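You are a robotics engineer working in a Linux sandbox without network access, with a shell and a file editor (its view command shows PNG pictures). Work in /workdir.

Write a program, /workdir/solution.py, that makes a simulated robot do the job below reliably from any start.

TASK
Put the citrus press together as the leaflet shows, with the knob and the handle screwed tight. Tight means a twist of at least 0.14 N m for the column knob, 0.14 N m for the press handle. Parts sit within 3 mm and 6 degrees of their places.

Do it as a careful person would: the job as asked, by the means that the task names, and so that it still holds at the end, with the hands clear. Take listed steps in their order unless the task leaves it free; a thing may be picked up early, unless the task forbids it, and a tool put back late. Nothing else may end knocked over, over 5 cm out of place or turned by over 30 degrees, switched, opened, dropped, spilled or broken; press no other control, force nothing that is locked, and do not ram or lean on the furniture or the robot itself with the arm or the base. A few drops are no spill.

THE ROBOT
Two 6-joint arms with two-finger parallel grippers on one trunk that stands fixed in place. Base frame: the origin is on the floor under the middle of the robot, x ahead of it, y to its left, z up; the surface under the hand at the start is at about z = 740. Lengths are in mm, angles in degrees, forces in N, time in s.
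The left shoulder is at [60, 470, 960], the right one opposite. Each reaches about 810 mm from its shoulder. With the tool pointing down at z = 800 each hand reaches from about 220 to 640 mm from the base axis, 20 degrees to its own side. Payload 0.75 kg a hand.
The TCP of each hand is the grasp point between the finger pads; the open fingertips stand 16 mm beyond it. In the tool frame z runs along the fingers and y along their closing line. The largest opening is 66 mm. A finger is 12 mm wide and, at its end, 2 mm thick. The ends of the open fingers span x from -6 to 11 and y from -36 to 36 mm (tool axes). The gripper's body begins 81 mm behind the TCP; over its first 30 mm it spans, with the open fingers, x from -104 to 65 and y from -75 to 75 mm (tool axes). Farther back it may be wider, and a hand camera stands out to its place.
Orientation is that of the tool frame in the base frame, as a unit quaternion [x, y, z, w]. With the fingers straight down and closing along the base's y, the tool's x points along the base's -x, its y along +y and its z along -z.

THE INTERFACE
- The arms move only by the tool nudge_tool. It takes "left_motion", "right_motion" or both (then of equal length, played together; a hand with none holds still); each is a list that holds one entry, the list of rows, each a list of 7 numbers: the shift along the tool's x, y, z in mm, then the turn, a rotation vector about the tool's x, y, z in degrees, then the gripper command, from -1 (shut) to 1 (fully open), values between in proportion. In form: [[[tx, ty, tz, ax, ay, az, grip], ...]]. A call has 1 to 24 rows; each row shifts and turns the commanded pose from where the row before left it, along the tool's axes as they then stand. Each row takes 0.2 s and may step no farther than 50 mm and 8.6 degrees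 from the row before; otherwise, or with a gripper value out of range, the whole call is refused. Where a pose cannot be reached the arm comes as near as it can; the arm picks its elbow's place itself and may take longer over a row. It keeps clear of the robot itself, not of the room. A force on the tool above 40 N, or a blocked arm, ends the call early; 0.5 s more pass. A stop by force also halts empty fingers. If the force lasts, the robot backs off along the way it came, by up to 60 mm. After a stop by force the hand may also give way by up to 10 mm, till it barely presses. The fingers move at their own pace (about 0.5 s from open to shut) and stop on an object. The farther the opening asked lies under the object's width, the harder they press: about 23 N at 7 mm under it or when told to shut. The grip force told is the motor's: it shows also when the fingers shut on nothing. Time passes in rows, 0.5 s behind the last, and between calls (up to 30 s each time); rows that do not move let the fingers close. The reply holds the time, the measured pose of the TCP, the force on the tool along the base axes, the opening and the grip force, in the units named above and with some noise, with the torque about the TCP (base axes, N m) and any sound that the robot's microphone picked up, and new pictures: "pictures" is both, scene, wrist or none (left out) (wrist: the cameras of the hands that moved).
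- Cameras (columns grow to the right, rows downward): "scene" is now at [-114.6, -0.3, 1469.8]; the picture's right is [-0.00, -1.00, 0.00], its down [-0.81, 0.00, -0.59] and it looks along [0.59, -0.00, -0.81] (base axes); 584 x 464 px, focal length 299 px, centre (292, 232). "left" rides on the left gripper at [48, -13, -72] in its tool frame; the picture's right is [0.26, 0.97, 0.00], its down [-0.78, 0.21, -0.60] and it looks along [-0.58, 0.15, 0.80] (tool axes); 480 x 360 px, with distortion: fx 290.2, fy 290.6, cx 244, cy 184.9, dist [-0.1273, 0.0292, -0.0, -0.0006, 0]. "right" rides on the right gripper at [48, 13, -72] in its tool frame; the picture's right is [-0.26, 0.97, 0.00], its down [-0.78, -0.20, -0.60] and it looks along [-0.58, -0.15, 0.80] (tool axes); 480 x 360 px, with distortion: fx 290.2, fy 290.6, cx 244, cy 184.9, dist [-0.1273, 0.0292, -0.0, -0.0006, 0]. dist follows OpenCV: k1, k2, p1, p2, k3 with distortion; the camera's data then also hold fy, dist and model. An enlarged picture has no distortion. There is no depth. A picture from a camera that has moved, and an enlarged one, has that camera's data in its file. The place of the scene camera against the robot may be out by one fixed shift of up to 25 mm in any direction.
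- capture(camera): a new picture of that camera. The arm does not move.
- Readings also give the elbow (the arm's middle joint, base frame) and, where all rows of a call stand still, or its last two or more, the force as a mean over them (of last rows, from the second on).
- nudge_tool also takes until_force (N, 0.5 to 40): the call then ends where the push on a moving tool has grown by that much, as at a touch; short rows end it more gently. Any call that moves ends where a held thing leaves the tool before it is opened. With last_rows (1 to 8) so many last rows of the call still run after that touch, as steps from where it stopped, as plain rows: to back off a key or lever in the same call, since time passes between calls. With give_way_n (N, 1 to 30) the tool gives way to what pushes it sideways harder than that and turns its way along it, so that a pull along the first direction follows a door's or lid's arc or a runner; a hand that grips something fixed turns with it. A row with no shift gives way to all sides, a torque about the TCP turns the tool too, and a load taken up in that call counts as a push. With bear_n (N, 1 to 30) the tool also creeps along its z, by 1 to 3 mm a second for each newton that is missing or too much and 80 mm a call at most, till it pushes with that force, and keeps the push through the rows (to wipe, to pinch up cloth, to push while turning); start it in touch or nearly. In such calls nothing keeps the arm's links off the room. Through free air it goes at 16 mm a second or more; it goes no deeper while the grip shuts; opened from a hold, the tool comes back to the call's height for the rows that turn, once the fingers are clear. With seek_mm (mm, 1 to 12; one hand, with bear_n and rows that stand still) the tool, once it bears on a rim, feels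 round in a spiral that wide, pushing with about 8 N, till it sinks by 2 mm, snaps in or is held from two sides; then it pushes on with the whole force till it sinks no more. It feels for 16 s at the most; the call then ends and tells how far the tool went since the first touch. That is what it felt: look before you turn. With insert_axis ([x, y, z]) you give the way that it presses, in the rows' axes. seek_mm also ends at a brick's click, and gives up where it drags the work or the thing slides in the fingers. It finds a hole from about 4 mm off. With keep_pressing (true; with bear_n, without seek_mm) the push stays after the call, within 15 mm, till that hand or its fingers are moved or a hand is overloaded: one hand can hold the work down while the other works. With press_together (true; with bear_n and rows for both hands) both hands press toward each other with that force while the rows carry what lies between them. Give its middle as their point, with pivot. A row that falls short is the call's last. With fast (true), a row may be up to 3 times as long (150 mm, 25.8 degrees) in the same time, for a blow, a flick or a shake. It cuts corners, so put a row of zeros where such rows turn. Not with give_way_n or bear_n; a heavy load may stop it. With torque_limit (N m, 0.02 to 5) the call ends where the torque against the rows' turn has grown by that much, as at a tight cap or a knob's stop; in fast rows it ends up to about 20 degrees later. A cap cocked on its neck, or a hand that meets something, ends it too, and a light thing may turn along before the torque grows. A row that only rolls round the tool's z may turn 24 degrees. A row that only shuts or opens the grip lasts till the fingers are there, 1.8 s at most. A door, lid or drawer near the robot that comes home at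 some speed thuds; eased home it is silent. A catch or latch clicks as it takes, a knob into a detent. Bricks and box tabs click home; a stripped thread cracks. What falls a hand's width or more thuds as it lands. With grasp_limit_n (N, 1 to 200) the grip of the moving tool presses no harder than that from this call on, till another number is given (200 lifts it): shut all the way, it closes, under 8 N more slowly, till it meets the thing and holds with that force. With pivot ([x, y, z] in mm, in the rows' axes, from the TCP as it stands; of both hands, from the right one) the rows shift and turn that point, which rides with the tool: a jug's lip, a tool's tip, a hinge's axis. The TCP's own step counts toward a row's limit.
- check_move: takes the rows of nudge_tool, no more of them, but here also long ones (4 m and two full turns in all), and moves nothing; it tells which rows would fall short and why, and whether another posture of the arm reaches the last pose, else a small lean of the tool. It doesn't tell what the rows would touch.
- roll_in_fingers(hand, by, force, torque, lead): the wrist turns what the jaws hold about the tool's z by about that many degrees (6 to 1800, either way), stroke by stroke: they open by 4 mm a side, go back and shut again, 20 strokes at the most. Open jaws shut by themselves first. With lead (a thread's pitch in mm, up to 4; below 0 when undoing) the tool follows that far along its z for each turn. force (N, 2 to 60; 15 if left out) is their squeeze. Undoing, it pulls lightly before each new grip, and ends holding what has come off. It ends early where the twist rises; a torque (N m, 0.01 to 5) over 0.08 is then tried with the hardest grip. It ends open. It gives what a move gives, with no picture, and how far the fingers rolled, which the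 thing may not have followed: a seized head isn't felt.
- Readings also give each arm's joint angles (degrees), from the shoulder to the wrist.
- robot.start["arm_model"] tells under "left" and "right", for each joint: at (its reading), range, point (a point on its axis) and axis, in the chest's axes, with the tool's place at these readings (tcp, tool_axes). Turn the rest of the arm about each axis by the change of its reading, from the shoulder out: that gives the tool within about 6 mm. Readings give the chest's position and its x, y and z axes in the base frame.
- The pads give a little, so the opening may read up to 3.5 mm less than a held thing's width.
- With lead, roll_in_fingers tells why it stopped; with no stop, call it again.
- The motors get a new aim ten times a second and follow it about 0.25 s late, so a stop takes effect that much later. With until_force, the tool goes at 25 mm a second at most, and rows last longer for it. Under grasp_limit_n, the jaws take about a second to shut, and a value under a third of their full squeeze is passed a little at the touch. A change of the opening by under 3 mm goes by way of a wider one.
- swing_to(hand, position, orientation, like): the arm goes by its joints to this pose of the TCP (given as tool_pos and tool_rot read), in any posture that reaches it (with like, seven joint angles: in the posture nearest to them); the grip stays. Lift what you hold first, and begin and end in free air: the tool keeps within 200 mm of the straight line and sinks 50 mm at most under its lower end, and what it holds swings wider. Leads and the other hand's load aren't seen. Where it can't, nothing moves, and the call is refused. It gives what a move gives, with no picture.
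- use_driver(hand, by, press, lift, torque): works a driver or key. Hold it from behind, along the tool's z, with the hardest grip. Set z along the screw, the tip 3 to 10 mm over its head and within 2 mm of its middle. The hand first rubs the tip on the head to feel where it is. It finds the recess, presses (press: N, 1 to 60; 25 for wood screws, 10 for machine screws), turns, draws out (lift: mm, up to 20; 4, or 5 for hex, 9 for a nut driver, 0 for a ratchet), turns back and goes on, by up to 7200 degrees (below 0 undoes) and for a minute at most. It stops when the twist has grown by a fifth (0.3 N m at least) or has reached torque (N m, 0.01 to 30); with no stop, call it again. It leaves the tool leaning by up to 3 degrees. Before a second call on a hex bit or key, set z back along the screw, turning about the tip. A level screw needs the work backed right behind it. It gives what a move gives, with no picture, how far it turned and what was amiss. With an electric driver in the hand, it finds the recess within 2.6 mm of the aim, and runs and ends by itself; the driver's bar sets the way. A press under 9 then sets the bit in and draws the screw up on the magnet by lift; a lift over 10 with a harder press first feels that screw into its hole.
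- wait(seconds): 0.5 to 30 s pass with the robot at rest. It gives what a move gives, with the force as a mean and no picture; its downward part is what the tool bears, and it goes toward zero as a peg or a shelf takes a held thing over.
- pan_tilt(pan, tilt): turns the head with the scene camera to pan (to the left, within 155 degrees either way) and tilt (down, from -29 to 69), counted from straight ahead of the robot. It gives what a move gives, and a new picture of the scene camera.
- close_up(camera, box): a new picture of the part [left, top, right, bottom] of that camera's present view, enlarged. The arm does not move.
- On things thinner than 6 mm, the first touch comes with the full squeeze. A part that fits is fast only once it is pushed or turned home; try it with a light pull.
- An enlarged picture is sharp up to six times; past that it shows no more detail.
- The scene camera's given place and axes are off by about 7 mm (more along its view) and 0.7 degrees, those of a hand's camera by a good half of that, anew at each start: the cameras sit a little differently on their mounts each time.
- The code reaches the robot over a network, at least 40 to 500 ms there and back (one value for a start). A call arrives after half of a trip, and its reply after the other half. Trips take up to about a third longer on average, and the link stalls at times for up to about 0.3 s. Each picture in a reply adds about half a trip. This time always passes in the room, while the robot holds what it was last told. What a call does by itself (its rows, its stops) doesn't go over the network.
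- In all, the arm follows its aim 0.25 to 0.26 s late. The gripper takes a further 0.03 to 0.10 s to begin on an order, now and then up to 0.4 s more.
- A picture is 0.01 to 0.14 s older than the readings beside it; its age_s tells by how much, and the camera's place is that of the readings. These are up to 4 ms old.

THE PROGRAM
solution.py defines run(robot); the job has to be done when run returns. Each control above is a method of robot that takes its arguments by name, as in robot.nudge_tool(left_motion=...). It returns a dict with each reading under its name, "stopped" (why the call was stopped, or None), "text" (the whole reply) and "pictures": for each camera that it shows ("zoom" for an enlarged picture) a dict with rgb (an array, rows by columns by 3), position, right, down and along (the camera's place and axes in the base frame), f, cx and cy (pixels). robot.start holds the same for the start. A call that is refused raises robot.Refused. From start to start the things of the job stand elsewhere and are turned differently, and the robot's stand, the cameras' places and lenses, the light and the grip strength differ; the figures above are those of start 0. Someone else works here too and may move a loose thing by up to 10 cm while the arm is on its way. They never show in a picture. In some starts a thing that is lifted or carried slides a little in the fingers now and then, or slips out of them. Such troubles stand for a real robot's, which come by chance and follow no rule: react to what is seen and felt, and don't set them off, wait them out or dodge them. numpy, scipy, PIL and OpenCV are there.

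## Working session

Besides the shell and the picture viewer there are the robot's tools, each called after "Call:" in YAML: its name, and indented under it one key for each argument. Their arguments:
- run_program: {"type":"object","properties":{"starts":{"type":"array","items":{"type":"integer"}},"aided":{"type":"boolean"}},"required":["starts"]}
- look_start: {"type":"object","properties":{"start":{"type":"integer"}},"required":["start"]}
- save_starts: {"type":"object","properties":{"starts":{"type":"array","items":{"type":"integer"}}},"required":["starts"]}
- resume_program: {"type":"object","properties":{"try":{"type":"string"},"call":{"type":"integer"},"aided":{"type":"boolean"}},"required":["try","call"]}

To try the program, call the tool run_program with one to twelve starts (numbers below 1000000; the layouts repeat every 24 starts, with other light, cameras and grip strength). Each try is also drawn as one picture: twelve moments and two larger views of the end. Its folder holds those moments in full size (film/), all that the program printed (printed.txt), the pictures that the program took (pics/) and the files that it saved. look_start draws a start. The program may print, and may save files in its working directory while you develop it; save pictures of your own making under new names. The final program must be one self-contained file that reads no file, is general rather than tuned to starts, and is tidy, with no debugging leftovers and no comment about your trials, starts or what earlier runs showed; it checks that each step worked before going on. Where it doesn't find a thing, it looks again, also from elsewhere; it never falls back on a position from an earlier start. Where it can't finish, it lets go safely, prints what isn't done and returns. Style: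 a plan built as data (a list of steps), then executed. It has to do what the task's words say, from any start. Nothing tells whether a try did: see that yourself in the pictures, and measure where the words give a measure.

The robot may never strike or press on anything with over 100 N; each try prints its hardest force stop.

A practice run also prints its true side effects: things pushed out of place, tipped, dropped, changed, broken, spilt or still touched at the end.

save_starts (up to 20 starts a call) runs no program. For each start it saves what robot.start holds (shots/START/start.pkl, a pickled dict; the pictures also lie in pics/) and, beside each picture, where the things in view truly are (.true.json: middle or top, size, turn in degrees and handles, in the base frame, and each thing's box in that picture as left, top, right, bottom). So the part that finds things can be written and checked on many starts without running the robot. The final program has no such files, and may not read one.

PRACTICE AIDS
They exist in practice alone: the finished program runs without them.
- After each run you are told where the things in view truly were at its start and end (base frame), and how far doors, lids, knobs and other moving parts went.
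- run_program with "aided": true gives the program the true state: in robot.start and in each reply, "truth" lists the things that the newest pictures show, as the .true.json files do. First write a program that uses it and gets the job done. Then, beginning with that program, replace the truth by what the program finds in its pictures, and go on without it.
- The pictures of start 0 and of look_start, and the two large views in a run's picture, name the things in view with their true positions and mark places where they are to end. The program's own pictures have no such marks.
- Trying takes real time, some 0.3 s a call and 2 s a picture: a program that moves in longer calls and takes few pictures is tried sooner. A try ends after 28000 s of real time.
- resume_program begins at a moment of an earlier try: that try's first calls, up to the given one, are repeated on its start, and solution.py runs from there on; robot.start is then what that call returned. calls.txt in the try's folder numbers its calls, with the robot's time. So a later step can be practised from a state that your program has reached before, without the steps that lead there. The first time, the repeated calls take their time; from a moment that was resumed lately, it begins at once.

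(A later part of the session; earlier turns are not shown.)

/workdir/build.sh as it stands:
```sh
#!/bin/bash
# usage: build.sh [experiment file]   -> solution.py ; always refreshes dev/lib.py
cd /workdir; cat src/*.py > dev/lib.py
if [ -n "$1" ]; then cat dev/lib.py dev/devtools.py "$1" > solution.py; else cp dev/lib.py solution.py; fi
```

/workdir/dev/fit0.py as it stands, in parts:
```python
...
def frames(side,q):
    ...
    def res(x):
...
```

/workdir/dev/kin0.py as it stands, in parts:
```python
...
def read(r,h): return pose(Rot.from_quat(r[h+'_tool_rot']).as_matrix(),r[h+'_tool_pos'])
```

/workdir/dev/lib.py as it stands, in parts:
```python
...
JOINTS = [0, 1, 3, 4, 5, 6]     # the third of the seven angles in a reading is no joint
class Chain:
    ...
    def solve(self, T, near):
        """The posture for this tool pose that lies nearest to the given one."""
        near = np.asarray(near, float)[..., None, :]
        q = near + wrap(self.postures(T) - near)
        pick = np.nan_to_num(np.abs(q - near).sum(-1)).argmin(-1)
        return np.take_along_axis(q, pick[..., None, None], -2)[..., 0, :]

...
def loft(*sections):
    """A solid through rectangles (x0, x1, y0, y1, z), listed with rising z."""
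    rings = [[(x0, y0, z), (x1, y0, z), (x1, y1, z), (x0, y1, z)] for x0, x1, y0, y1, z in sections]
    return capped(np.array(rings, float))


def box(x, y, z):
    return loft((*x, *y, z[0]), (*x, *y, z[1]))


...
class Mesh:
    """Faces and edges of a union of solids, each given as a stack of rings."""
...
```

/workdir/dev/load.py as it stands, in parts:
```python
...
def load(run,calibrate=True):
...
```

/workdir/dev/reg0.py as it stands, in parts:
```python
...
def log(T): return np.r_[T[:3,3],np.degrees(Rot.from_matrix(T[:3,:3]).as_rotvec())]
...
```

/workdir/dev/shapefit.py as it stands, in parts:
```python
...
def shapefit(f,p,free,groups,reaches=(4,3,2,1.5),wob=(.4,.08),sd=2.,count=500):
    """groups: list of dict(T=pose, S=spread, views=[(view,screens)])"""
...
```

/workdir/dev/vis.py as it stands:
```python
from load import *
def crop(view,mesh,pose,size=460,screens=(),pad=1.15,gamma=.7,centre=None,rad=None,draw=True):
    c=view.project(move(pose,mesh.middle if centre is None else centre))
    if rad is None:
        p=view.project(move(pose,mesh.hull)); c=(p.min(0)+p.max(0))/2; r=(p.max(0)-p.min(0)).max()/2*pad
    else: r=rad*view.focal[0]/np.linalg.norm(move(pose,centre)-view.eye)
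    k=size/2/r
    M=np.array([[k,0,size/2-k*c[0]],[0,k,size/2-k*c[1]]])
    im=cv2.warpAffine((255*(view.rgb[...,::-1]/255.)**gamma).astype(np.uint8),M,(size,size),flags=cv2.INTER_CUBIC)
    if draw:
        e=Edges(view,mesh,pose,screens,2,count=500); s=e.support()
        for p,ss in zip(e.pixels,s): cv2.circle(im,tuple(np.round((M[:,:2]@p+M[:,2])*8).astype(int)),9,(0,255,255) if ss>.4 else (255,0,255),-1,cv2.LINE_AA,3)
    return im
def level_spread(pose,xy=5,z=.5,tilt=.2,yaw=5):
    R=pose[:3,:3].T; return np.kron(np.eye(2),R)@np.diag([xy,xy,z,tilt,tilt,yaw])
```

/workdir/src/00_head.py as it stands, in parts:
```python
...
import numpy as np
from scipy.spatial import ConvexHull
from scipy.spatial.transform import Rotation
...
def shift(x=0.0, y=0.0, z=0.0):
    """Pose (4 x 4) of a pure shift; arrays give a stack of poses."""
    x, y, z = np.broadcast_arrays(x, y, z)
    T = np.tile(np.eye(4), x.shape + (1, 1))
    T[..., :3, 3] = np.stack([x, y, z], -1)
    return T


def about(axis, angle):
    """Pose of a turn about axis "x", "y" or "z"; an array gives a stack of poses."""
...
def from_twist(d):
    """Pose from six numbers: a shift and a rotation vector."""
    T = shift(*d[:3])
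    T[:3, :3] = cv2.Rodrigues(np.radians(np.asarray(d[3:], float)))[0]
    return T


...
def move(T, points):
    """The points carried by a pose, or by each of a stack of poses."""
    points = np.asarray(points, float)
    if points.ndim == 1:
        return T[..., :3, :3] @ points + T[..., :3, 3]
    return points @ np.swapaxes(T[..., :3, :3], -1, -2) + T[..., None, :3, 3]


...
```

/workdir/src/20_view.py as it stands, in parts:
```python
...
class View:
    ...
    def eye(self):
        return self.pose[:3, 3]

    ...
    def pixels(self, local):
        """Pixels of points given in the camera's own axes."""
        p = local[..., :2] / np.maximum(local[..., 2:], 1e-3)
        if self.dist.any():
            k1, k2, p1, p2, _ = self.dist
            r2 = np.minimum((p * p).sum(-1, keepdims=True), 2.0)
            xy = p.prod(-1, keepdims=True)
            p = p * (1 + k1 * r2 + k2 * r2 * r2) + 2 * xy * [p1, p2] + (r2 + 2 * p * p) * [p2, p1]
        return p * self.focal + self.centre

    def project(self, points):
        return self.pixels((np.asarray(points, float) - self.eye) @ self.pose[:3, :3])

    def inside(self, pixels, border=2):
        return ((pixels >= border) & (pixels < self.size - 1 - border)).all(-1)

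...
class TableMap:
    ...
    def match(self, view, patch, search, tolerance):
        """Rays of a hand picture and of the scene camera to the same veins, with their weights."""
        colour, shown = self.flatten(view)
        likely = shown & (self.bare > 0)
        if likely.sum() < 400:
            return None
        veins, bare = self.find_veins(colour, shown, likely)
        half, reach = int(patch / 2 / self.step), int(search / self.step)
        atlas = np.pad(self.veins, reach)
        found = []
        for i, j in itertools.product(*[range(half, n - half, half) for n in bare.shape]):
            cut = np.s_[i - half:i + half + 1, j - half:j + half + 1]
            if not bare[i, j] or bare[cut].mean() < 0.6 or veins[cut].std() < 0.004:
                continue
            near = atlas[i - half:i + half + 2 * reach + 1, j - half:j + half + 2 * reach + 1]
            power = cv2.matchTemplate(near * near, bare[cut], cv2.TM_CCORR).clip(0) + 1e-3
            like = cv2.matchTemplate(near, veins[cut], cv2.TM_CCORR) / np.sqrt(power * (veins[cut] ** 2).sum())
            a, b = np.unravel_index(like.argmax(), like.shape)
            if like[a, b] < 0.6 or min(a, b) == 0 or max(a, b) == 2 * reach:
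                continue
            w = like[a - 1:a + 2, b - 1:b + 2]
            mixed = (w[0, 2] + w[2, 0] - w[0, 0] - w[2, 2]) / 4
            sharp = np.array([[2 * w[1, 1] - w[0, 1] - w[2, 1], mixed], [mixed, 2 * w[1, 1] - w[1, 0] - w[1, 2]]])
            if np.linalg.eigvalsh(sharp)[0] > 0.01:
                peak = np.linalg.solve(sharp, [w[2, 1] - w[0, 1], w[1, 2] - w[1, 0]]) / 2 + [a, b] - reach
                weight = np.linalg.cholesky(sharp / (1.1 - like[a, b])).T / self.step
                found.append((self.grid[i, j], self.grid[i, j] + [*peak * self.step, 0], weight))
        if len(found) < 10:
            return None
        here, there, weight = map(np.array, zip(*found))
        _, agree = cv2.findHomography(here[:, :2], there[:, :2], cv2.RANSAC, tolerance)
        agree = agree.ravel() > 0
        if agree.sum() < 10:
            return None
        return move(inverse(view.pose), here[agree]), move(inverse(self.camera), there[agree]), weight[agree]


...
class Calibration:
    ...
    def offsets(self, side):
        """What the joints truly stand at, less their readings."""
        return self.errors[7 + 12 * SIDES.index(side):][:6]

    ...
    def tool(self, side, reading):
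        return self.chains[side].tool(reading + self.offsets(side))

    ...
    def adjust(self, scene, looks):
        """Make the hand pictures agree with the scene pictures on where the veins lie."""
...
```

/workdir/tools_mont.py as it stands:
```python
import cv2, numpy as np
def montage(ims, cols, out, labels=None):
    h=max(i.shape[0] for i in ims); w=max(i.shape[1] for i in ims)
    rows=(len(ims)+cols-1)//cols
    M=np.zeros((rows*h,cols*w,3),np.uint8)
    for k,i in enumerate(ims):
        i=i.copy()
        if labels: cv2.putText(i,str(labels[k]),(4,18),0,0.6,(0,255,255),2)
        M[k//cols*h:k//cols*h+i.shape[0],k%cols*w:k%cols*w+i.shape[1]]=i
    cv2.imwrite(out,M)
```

```bash
cd /workdir/dev; cat > t3.py <<'E'
from load import *
import cProfile,pstats
cal,scene,looks,truth=load('005_start25',False)
cProfile.run('cal.adjust(scene[:3],looks[:12])','/tmp/prof'); pstats.Stats('/tmp/prof').sort_stats('tottime').print_stats(10)
E
python t3.py | tail -20; python -c "
import cv2; print(cv2.getNumThreads())"; nproc; env | grep -i thread
```

```text
Mon Dec 21 19:57:41 2026    /tmp/prof

         1915379 function calls in 28.028 seconds

   Ordered by: internal time
   List reduced from 224 to 10 due to restriction <10>

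   ncalls  tottime  percall  cumtime  percall filename:lineno(function)
    13198   19.839    0.002   19.839    0.002 {matchTemplate}
    29778    1.613    0.000    1.613    0.000 {method 'reduce' of 'numpy.ufunc' objects}
       45    1.062    0.024    1.413    0.031 /workdir/dev/lib.py:186(pixels)
       36    0.745    0.021   25.341    0.704 /workdir/dev/lib.py:271(match)
       45    0.336    0.007    2.559    0.057 /workdir/dev/lib.py:252(flatten)
     6996    0.291    0.000    0.291    0.000 {Rodrigues}
      201    0.277    0.001    0.277    0.001 {GaussianBlur}
    24612    0.232    0.000    0.423    0.000 /workdir/dev/lib.py:37(about)
       39    0.185    0.005    1.388    0.036 /workdir/dev/lib.py:260(find_veins)


2
2
```

```bash
cd /workdir && python - <<'E'
s=open('src/20_view.py').read()
a=s.index("        half, reach = int(patch / 2"); b=s.index("        _, agree = cv2.findHomography")
s=s[:a]+'''        half, reach = int(patch / 2 / self.step), int(search / self.step)
        marks, masks = (sliding_window_view(image, (2 * half + 1,) * 2)[::half, ::half] for image in (veins, bare))
        rich = (masks.mean((2, 3)) > 0.6) & (marks.std((2, 3)) > 0.004)
        if rich.sum() < 10:
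            return None
        marks, masks = marks[rich][:, ::-1, ::-1], masks[rich][:, ::-1, ::-1]
        near = sliding_window_view(np.pad(self.veins, reach), (2 * (half + reach) + 1,) * 2)[::half, ::half][rich]
        power = fftconvolve(near * near, masks, "valid", (1, 2)).clip(0) + 1e-3
        likes = fftconvolve(near, marks, "valid", (1, 2)) / np.sqrt(power * (marks ** 2).sum((1, 2), keepdims=True))
        found = []
        for like, here in zip(likes, self.grid[tuple(half * (np.argwhere(rich).T + 1))]):
            a, b = np.unravel_index(like.argmax(), like.shape)
            if like[a, b] < 0.6 or min(a, b) == 0 or max(a, b) == 2 * reach:
                continue
            w = like[a - 1:a + 2, b - 1:b + 2]
            mixed = (w[0, 2] + w[2, 0] - w[0, 0] - w[2, 2]) / 4
            sharp = np.array([[2 * w[1, 1] - w[0, 1] - w[2, 1], mixed], [mixed, 2 * w[1, 1] - w[1, 0] - w[1, 2]]])
            if np.linalg.eigvalsh(sharp)[0] > 0.01:
                peak = np.linalg.solve(sharp, [w[2, 1] - w[0, 1], w[1, 2] - w[1, 0]]) / 2 + [a, b] - reach
                weight = np.linalg.cholesky(sharp / (1.1 - like[a, b])).T / self.step
                found.append((here, here + [*peak * self.step, 0], weight))
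        if len(found) < 10:
            return None
        here, there, weight = map(np.array, zip(*found))
'''+s[b:]
a=s.index("        p = local[..., :2] / np.maximum"); b=s.index("    def project(")
s=s[:a]+'''        depth = np.maximum(local[..., 2], 1e-3)
        x, y = local[..., 0] / depth, local[..., 1] / depth
        if self.dist.any():
            k1, k2, p1, p2, _ = self.dist
            r2 = np.minimum(x * x + y * y, 2.0)
            gain = 1 + k1 * r2 + k2 * r2 * r2 + 2 * (p1 * y + p2 * x)
            x, y = gain * x + p2 * r2, gain * y + p1 * r2
        return np.stack([x, y], -1) * self.focal + self.centre

'''+s[b:]
s=s.replace('''        return ((pixels >= border) & (pixels < self.size - 1 - border)).all(-1)''','''        within = (pixels >= border) & (pixels < self.size - 1 - border)
        return within[..., 0] & within[..., 1]''')
open('src/20_view.py','w').write(s)
s=open('src/00_head.py').read().replace("from scipy.spatial import","from numpy.lib.stride_tricks import sliding_window_view\nfrom scipy.signal import fftconvolve\nfrom scipy.spatial import")
open('src/00_head.py','w').write(s)
E
./build.sh; cd dev; python t3.py | tail -16
cat > t4.py <<'E'
from load import *
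from fit0 import grav
E
cat > lag.py <<'E'
from load import *
MASS=(0.79*.755+0.13,1.0,0.86)
def load_torque(ch,q):
    def U(q):
        e,w,t=ch.frames(q); return 9.81e-3*(.81*e[...,2,3]+.58*w[...,2,3]+.85*move(t,[-19,0,-91])[...,2])
    return (U(q+.01*np.eye(6))-U(q))/np.radians(.01)
rows=[]
for run in sorted(os.listdir('/workdir/runs')):
    if run[:3] not in('004','005','006'): continue
    LOG=pickle.load(open(f'/workdir/runs/{run}/log.pkl','rb')); cal=load(run)[0]; last=LOG[0][2]
    for n,k,r in LOG[1:]:
        if n=='swing_to':
            h=k['hand']; q=np.array(r[h+'_joint angles'])[JOINTS]; q0=np.array(last[h+'_joint angles'])[JOINTS]; c=np.array(k['like'])[JOINTS]
            rows.append((run,h,q-c,c-q0,load_torque(cal.chains[h],q+cal.offsets(h)),r['t']-last['t']))
        if 'left_tool_pos' in r: last=r
lag,d,tau=(np.array([r[i] for r in rows]) for i in (2,3,4)); R=np.array([r[0]+r[1] for r in rows])
for j in range(6):
    for s in (1,-1):
        m=s*d[:,j]>4; A=np.c_[np.ones(m.sum()),tau[m,j]]
        if j==0: A[:,1]=tau[m,1]
        x=np.linalg.lstsq(A,lag[m,j],rcond=None)[0]; res=lag[m,j]-A@x
        print(j,s,m.sum(),x.round(3),'sd',res.std().round(2),'tau',tau[m,j].min().round(1),tau[m,j].max().round(1),'by run',np.array([res[R[m]==r].mean() for r in np.unique(R[m])])[:14].round(1))
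print(np.c_[np.abs(d).max(1),[r[5] for r in rows]][:12].T)
E
python lag.py
```

```text
   Ordered by: internal time
   List reduced from 289 to 10 due to restriction <10>

   ncalls  tottime  percall  cumtime  percall filename:lineno(function)
      933    1.010    0.001    1.010    0.001 {method 'reduce' of 'numpy.ufunc' objects}
      144    0.640    0.004    0.640    0.004 {built-in method scipy.fft._pocketfft.pypocketfft.r2c}
       45    0.617    0.014    0.670    0.015 /workdir/dev/lib.py:188(pixels)
       72    0.522    0.007    0.522    0.007 {built-in method scipy.fft._pocketfft.pypocketfft.c2r}
     6996    0.331    0.000    0.331    0.000 {Rodrigues}
    24612    0.295    0.000    0.527    0.000 /workdir/dev/lib.py:39(about)
       45    0.286    0.006    1.553    0.035 /workdir/dev/lib.py:256(flatten)
      201    0.260    0.001    0.260    0.001 {GaussianBlur}
       36    0.222    0.006    4.647    0.129 /workdir/dev/lib.py:275(match)


0 1 109 [-0.23 -0.  ] sd 0.08 tau 0.0 0.0 by run [ 0.1 -0.   0.   0.  -0.  -0.   0.  -0.  -0.   0.  -0.   0.   0.1  0. ]
0 -1 109 [0.23 0.01] sd 0.14 tau 0.0 0.0 by run [ 0.   0.  -0.   0.1 -0.  -0.1  0.   0.   0.  -0.   0.  -0.1  0.  -0. ]
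1 1 66 [-0.57 -0.1 ] sd 0.13 tau -10.0 -4.9 by run [ 0.   0.   0.  -0.  -0.1  0.1 -0.   0.1 -0.1  0.1 -0.   0.   0.2  0.1]
1 -1 157 [ 0.65 -0.23] sd 0.12 tau -7.5 -2.4 by run [ 0.1  0.1 -0.1 -0.  -0.  -0.   0.  -0.  -0.1 -0.1 -0.1  0.  -0.1 -0.1]
2 1 112 [-0.61 -0.12] sd 0.11 tau -4.4 -3.1 by run [ 0.   0.   0.   0.  -0.1 -0.1 -0.  -0.  -0.1 -0.  -0.   0.   0.1  0.1]
2 -1 107 [1.15 0.09] sd 0.21 tau -4.6 -3.4 by run [-0.1  0.  -0.1  0.   0.1  0.   0.2 -0.   0.1 -0.   0.1 -0.1 -0.2  0. ]
3 1 64 [-0.12 -0.97] sd 0.17 tau -0.2 0.6 by run [ 0.  -0.  -0.1  0.   0.  -0.1 -0.1 -0.  -0.1  0.1  0.1 -0.2 -0.1  0.1]
3 -1 129 [ 0.23 -0.68] sd 0.16 tau -0.5 0.3 by run [-0.1 -0.  -0.1 -0.   0.   0.  -0.1  0.1  0.1 -0.1  0.1  0.  -0.1  0. ]
4 1 105 [-0.26 -0.45] sd 0.18 tau -0.4 0.5 by run [ 0.1 -0.   0.  -0.1 -0.1 -0.  -0.  -0.1 -0.1  0.1 -0.  -0.1  0.2 -0.1]
4 -1 110 [ 0.26 -0.28] sd 0.16 tau -0.7 0.4 by run [-0.   0.  -0.1  0.1 -0.   0.1 -0.1  0.1  0.   0.1 -0.2  0.  -0.   0.1]
5 1 115 [-0.38 -2.91] sd 0.21 tau -0.1 0.1 by run [ 0.   0.1  0.  -0.   0.2  0.2 -0.   0.  -0.  -0.1 -0.1 -0.   0.1 -0.1]
5 -1 115 [ 0.2  -1.29] sd 0.18 tau -0.1 0.1 by run [ 0.1  0.   0.  -0.   0.  -0.1  0.2 -0.2 -0.   0.1 -0.  -0.   0.2  0. ]
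[[ 85.05  75.85  55.93 132.28 117.2  161.02  28.49  48.2  132.55 161.14 170.71 164.76]
 [  2.6    2.5    7.7    3.1    3.3    3.5    2.1    2.     3.1    3.5    5.4    4.8 ]]
```

```bash
cd /workdir/dev; cat > t2.py <<'E'
from vis import *
cal,scene,looks,truth=load('006_start0')
ims=[]
def axes(v,T,im,M,gap):
    for p,c in [((0,0,0),(0,0,255))]+[((x,s*gap/2,z),(0,255,0)) for s in(-1,1) for x,z in((-6,16),(11,16),(0,0),(0,-20),(0,-40),(0,-60),(0,-80),(20,-60),(-20,-60))]:
        u=M[:,:2]@v.project(move(T,p))+M[:,2]; cv2.circle(im,tuple(np.round(u).astype(int)),2,c,-1)
for v in [scene[3],scene[4],scene[5],scene[6],scene[7],scene[9]]:
    T=cal.tool('left',v.hands['left'][0]); c=v.project(move(T,[0,0,-40])); k=3.4
    M=np.array([[k,0,300-k*c[0]],[0,k,300-k*c[1]]]); im=cv2.warpAffine((255*(v.rgb[...,::-1]/255.)**.5).astype(np.uint8),M,(600,600),flags=cv2.INTER_CUBIC)
    axes(v,T,im,M,v.hands['left'][1]); ims.append(im)
for v in [looks[15],looks[16],looks[17]]:
    T=cal.tool('left',v.hands['left'][0]); k=1.25; M=np.array([[k,0,0],[0,k,0]]); im=cv2.warpAffine((255*(v.rgb[...,::-1]/255.)**.5).astype(np.uint8),M,(600,600),flags=cv2.INTER_CUBIC)
    axes(v,T,im,M,v.hands['left'][1]); ims.append(im)
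montage(ims,3,'/workdir/tmp/a.png')
LOG=pickle.load(open('/workdir/runs/006_start0/log.pkl','rb')); r=LOG[34][2]; print({k:v for k,v in r.items() if k not in('pictures',)}); print({k:v for k,v in r['pictures']['left'].items() if k!='rgb'})
E
python t2.py
```

```text
{'stopped': None, 'text': "t: 50.4\nleft_tool_pos: [328.7, 203.1, 896.0]\nleft_tool_rot: [0.163, 0.938, 0.056, -0.3]\nleft_wrist_force: [-10.2, 9.7, 0.2]\nleft_mean force: [-11.34, 9.34, -0.12]\nleft_ft_torque: [-0.03, -0.27, 0.04]\nleft_finger_gap: 66.1\nleft_finger_force: 0.2\nleft_joint angles: [39.1, 32.8, 0.0, 81.1, 11.0, 100.0, 18.0]\nleft_elbow: [225.9, 337.2, 1181.1]\nright_tool_pos: [253.4, -559.6, 1087.5]\nright_tool_rot: [0.173, 0.985, 0.002, -0.007]\nright_wrist_force: [1.9, -0.5, -4.6]\nright_mean force: [2.38, -0.49, -5.47]\nright_ft_torque: [-0.07, -0.26, 0.01]\nright_finger_gap: 65.9\nright_finger_force: 0.1\nright_joint angles: [-24.8, -26.8, 0.0, 110.6, 0.0, 97.0, -5.0]\nright_elbow: [-16.2, -436.2, 1253.6]\nleft joints allow a turn about the tool's z of: [190.0, -150.0]\nchest position: [0.2, -0.1, 960.0]\nchest axes: [[1.0, 0.0, 0.0], [0.0, 1.0, 0.0], [0.0, 0.0, 1.0]]\nhead pan, tilt: [0.0, 49.0]", 't': 50.4, 'left_tool_pos': [328.7, 203.1, 896.0], 'left_tool_rot': [0.163, 0.938, 0.056, -0.3], 'left_wrist_force': [-10.2, 9.7, 0.2], 'left_mean force': [-11.34, 9.34, -0.12], 'left_ft_torque': [-0.03, -0.27, 0.04], 'left_finger_gap': 66.1, 'left_finger_force': 0.2, 'left_joint angles': [39.1, 32.8, 0.0, 81.1, 11.0, 100.0, 18.0], 'left_elbow': [225.9, 337.2, 1181.1], 'right_tool_pos': [253.4, -559.6, 1087.5], 'right_tool_rot': [0.173, 0.985, 0.002, -0.007], 'right_wrist_force': [1.9, -0.5, -4.6], 'right_mean force': [2.38, -0.49, -5.47], 'right_ft_torque': [-0.07, -0.26, 0.01], 'right_finger_gap':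 65.9, 'right_finger_force': 0.1, 'right_joint angles': [-24.8, -26.8, 0.0, 110.6, 0.0, 97.0, -5.0], 'right_elbow': [-16.2, -436.2, 1253.6], "left joints allow a turn about the tool's z of": [190.0, -150.0], 'chest position': [0.2, -0.1, 960.0], 'chest axes': [[1.0, 0.0, 0.0], [0.0, 1.0, 0.0], [0.0, 0.0, 1.0]], 'head pan, tilt': [0.0, 49.0]}
{'position': array([327.2, 189.4, 982.7]), 'right': array([0.13, 0.98, 0.16]), 'down': array([ 0.99, -0.14,  0.04]), 'along': array([ 0.06,  0.15, -0.99]), 'f': 290.2, 'cx': 244.0, 'cy': 184.9, 'fy': 290.6, 'dist': array([-0.13,  0.03, -0.  , -0.  ,  0.  ]), 'model': 'radial', 'age_s': 0.029}
```

View /workdir/tmp/a.png

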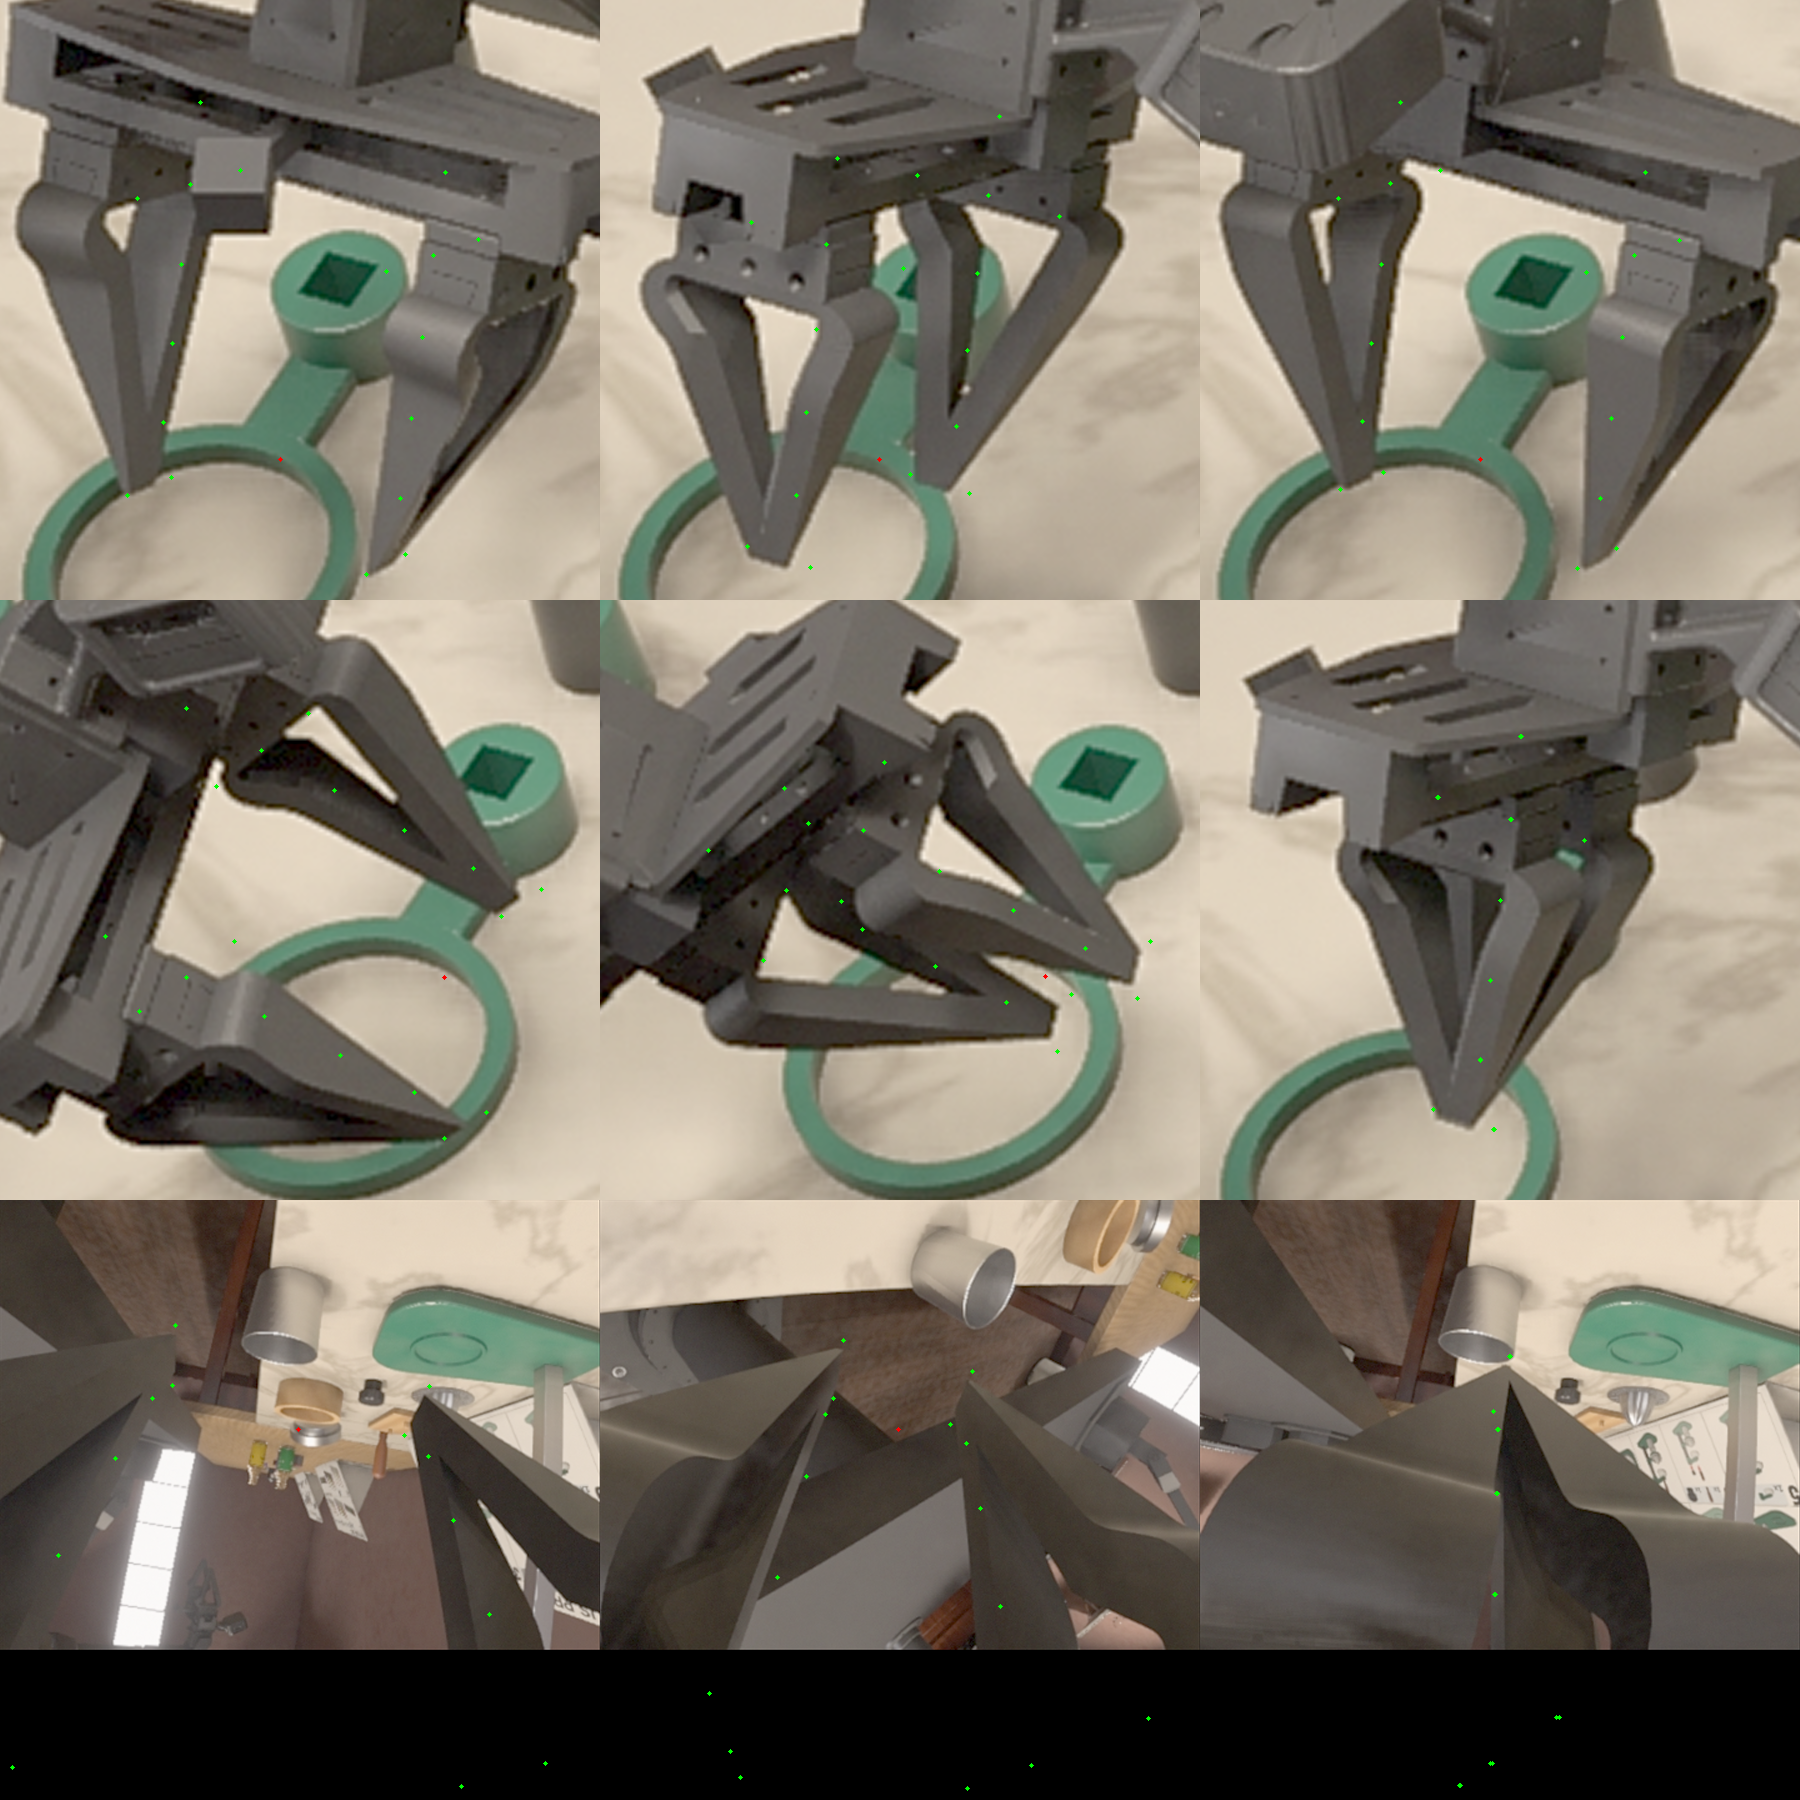

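```bash
cd /workdir/dev; cat > fing.py <<'E'
from shapefit import *
P=dict(tip=15.5,w0=4,t0=1.8,zv=-3,z1=-35,t1=14,slope=.33,sw=8,z2=-50,t2=18,w2=26,z3=-56,w3=29,z4=-61,w4=27,cw=19,ct=19)
def finger(p):
    w=lambda z:p['w0']+p['slope']*(p['tip']-z); t=lambda z:np.interp(z,[p['z1'],p['tip']],[p['t1'],p['t0']])
    secs=[(p['w4']-8,p['w4'],0,p['t2'],p['z4']),(p['w3']-6,p['w3'],0,p['t2'],p['z3']),(p['w2']-6,p['w2'],0,p['t2'],p['z2']),(w(p['z1'])-p['sw'],w(p['z1']),0,p['t1'],p['z1']),(0,w(p['zv']),0,t(p['zv']),p['zv']),(0,p['w0'],0,p['t0'],p['tip'])]
    return [loft(*secs),loft(*[(-b,-a,*r) for a,b,*r in secs]),box((-p['cw'],p['cw']),(0,p['ct']),(-81,p['z4']))]
if __name__=='__main__':
    cal,scene,looks,truth=load('006_start0'); m=Mesh(finger(P)); groups=[]
    def fr(gap,s): return shift(2.3)@about('z',90-90*s)@shift(y=gap/2)
    for v in scene[3:]+looks[:6]+looks[6:9]+looks[12:]:
        side=v.side or 'left'; q,gap=v.hands[side]; T=cal.tool(side,q)
        for s in (1,-1):
            groups.append(dict(T=T@fr(gap,s),S=np.diag([.1]*3+[.05]*3),views=[(v,[(m,T@fr(gap,-s))])]))
    p=shapefit(finger,P,list(P),groups,reaches=(6,4,3,2),wob=(.6,.1))
    for g in groups[:14:2]+groups[14:16]+groups[26:28]: print(g['d'][0])
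    m=Mesh(finger(p)); ims=[crop(g['views'][0][0],m,g['T']@from_twist(g['d'][0]),450,g['views'][0][1],gamma=.5,**({} if not g['views'][0][0].side else dict(centre=[0,0,-5],rad=45))) for g in groups[:8]+groups[14:16]+groups[-8:-6]]
    montage(ims,4,'/workdir/tmp/a.png')
E
python fing.py
```

```text
  tip=19.61(0.11) w0=5.03(0.04) t0=-0.32(0.04) zv=-0.71(0.14) z1=-35.33(0.51) t1=17.98(0.16) slope=0.23(0.00) sw=7.03(0.05) z2=-57.09(0.09) t2=22.88(0.17) w2=23.79(0.08) z3=-56.01(0.16) w3=28.49(0.26) z4=-57.40(0.08) w4=27.30(0.17) cw=18.47(0.11) ct=23.34(0.12)
[ 1.07  1.96 -0.84  0.01 -0.   -0.  ]
[-1.11  0.49  0.38  0.    0.02  0.01]
[-0.01  0.33  0.56  0.02  0.01 -0.01]
[ 0.05  0.42 -0.97  0.01 -0.01  0.  ]
[-0.69 -0.91 -0.98 -0.04  0.02  0.01]
[-0.85  0.96  0.15  0.02  0.01 -0.  ]
[ 0.89 -0.51  0.11 -0.   -0.   -0.  ]
[ 0.07  1.04 -0.43  0.03 -0.01 -0.01]
[-0.28  0.76 -0.03  0.03  0.02  0.  ]
[ 0.7   0.91 -0.06  0.01  0.   -0.02]
[-1.24 -1.35  1.19 -0.03  0.04 -0.07]
```

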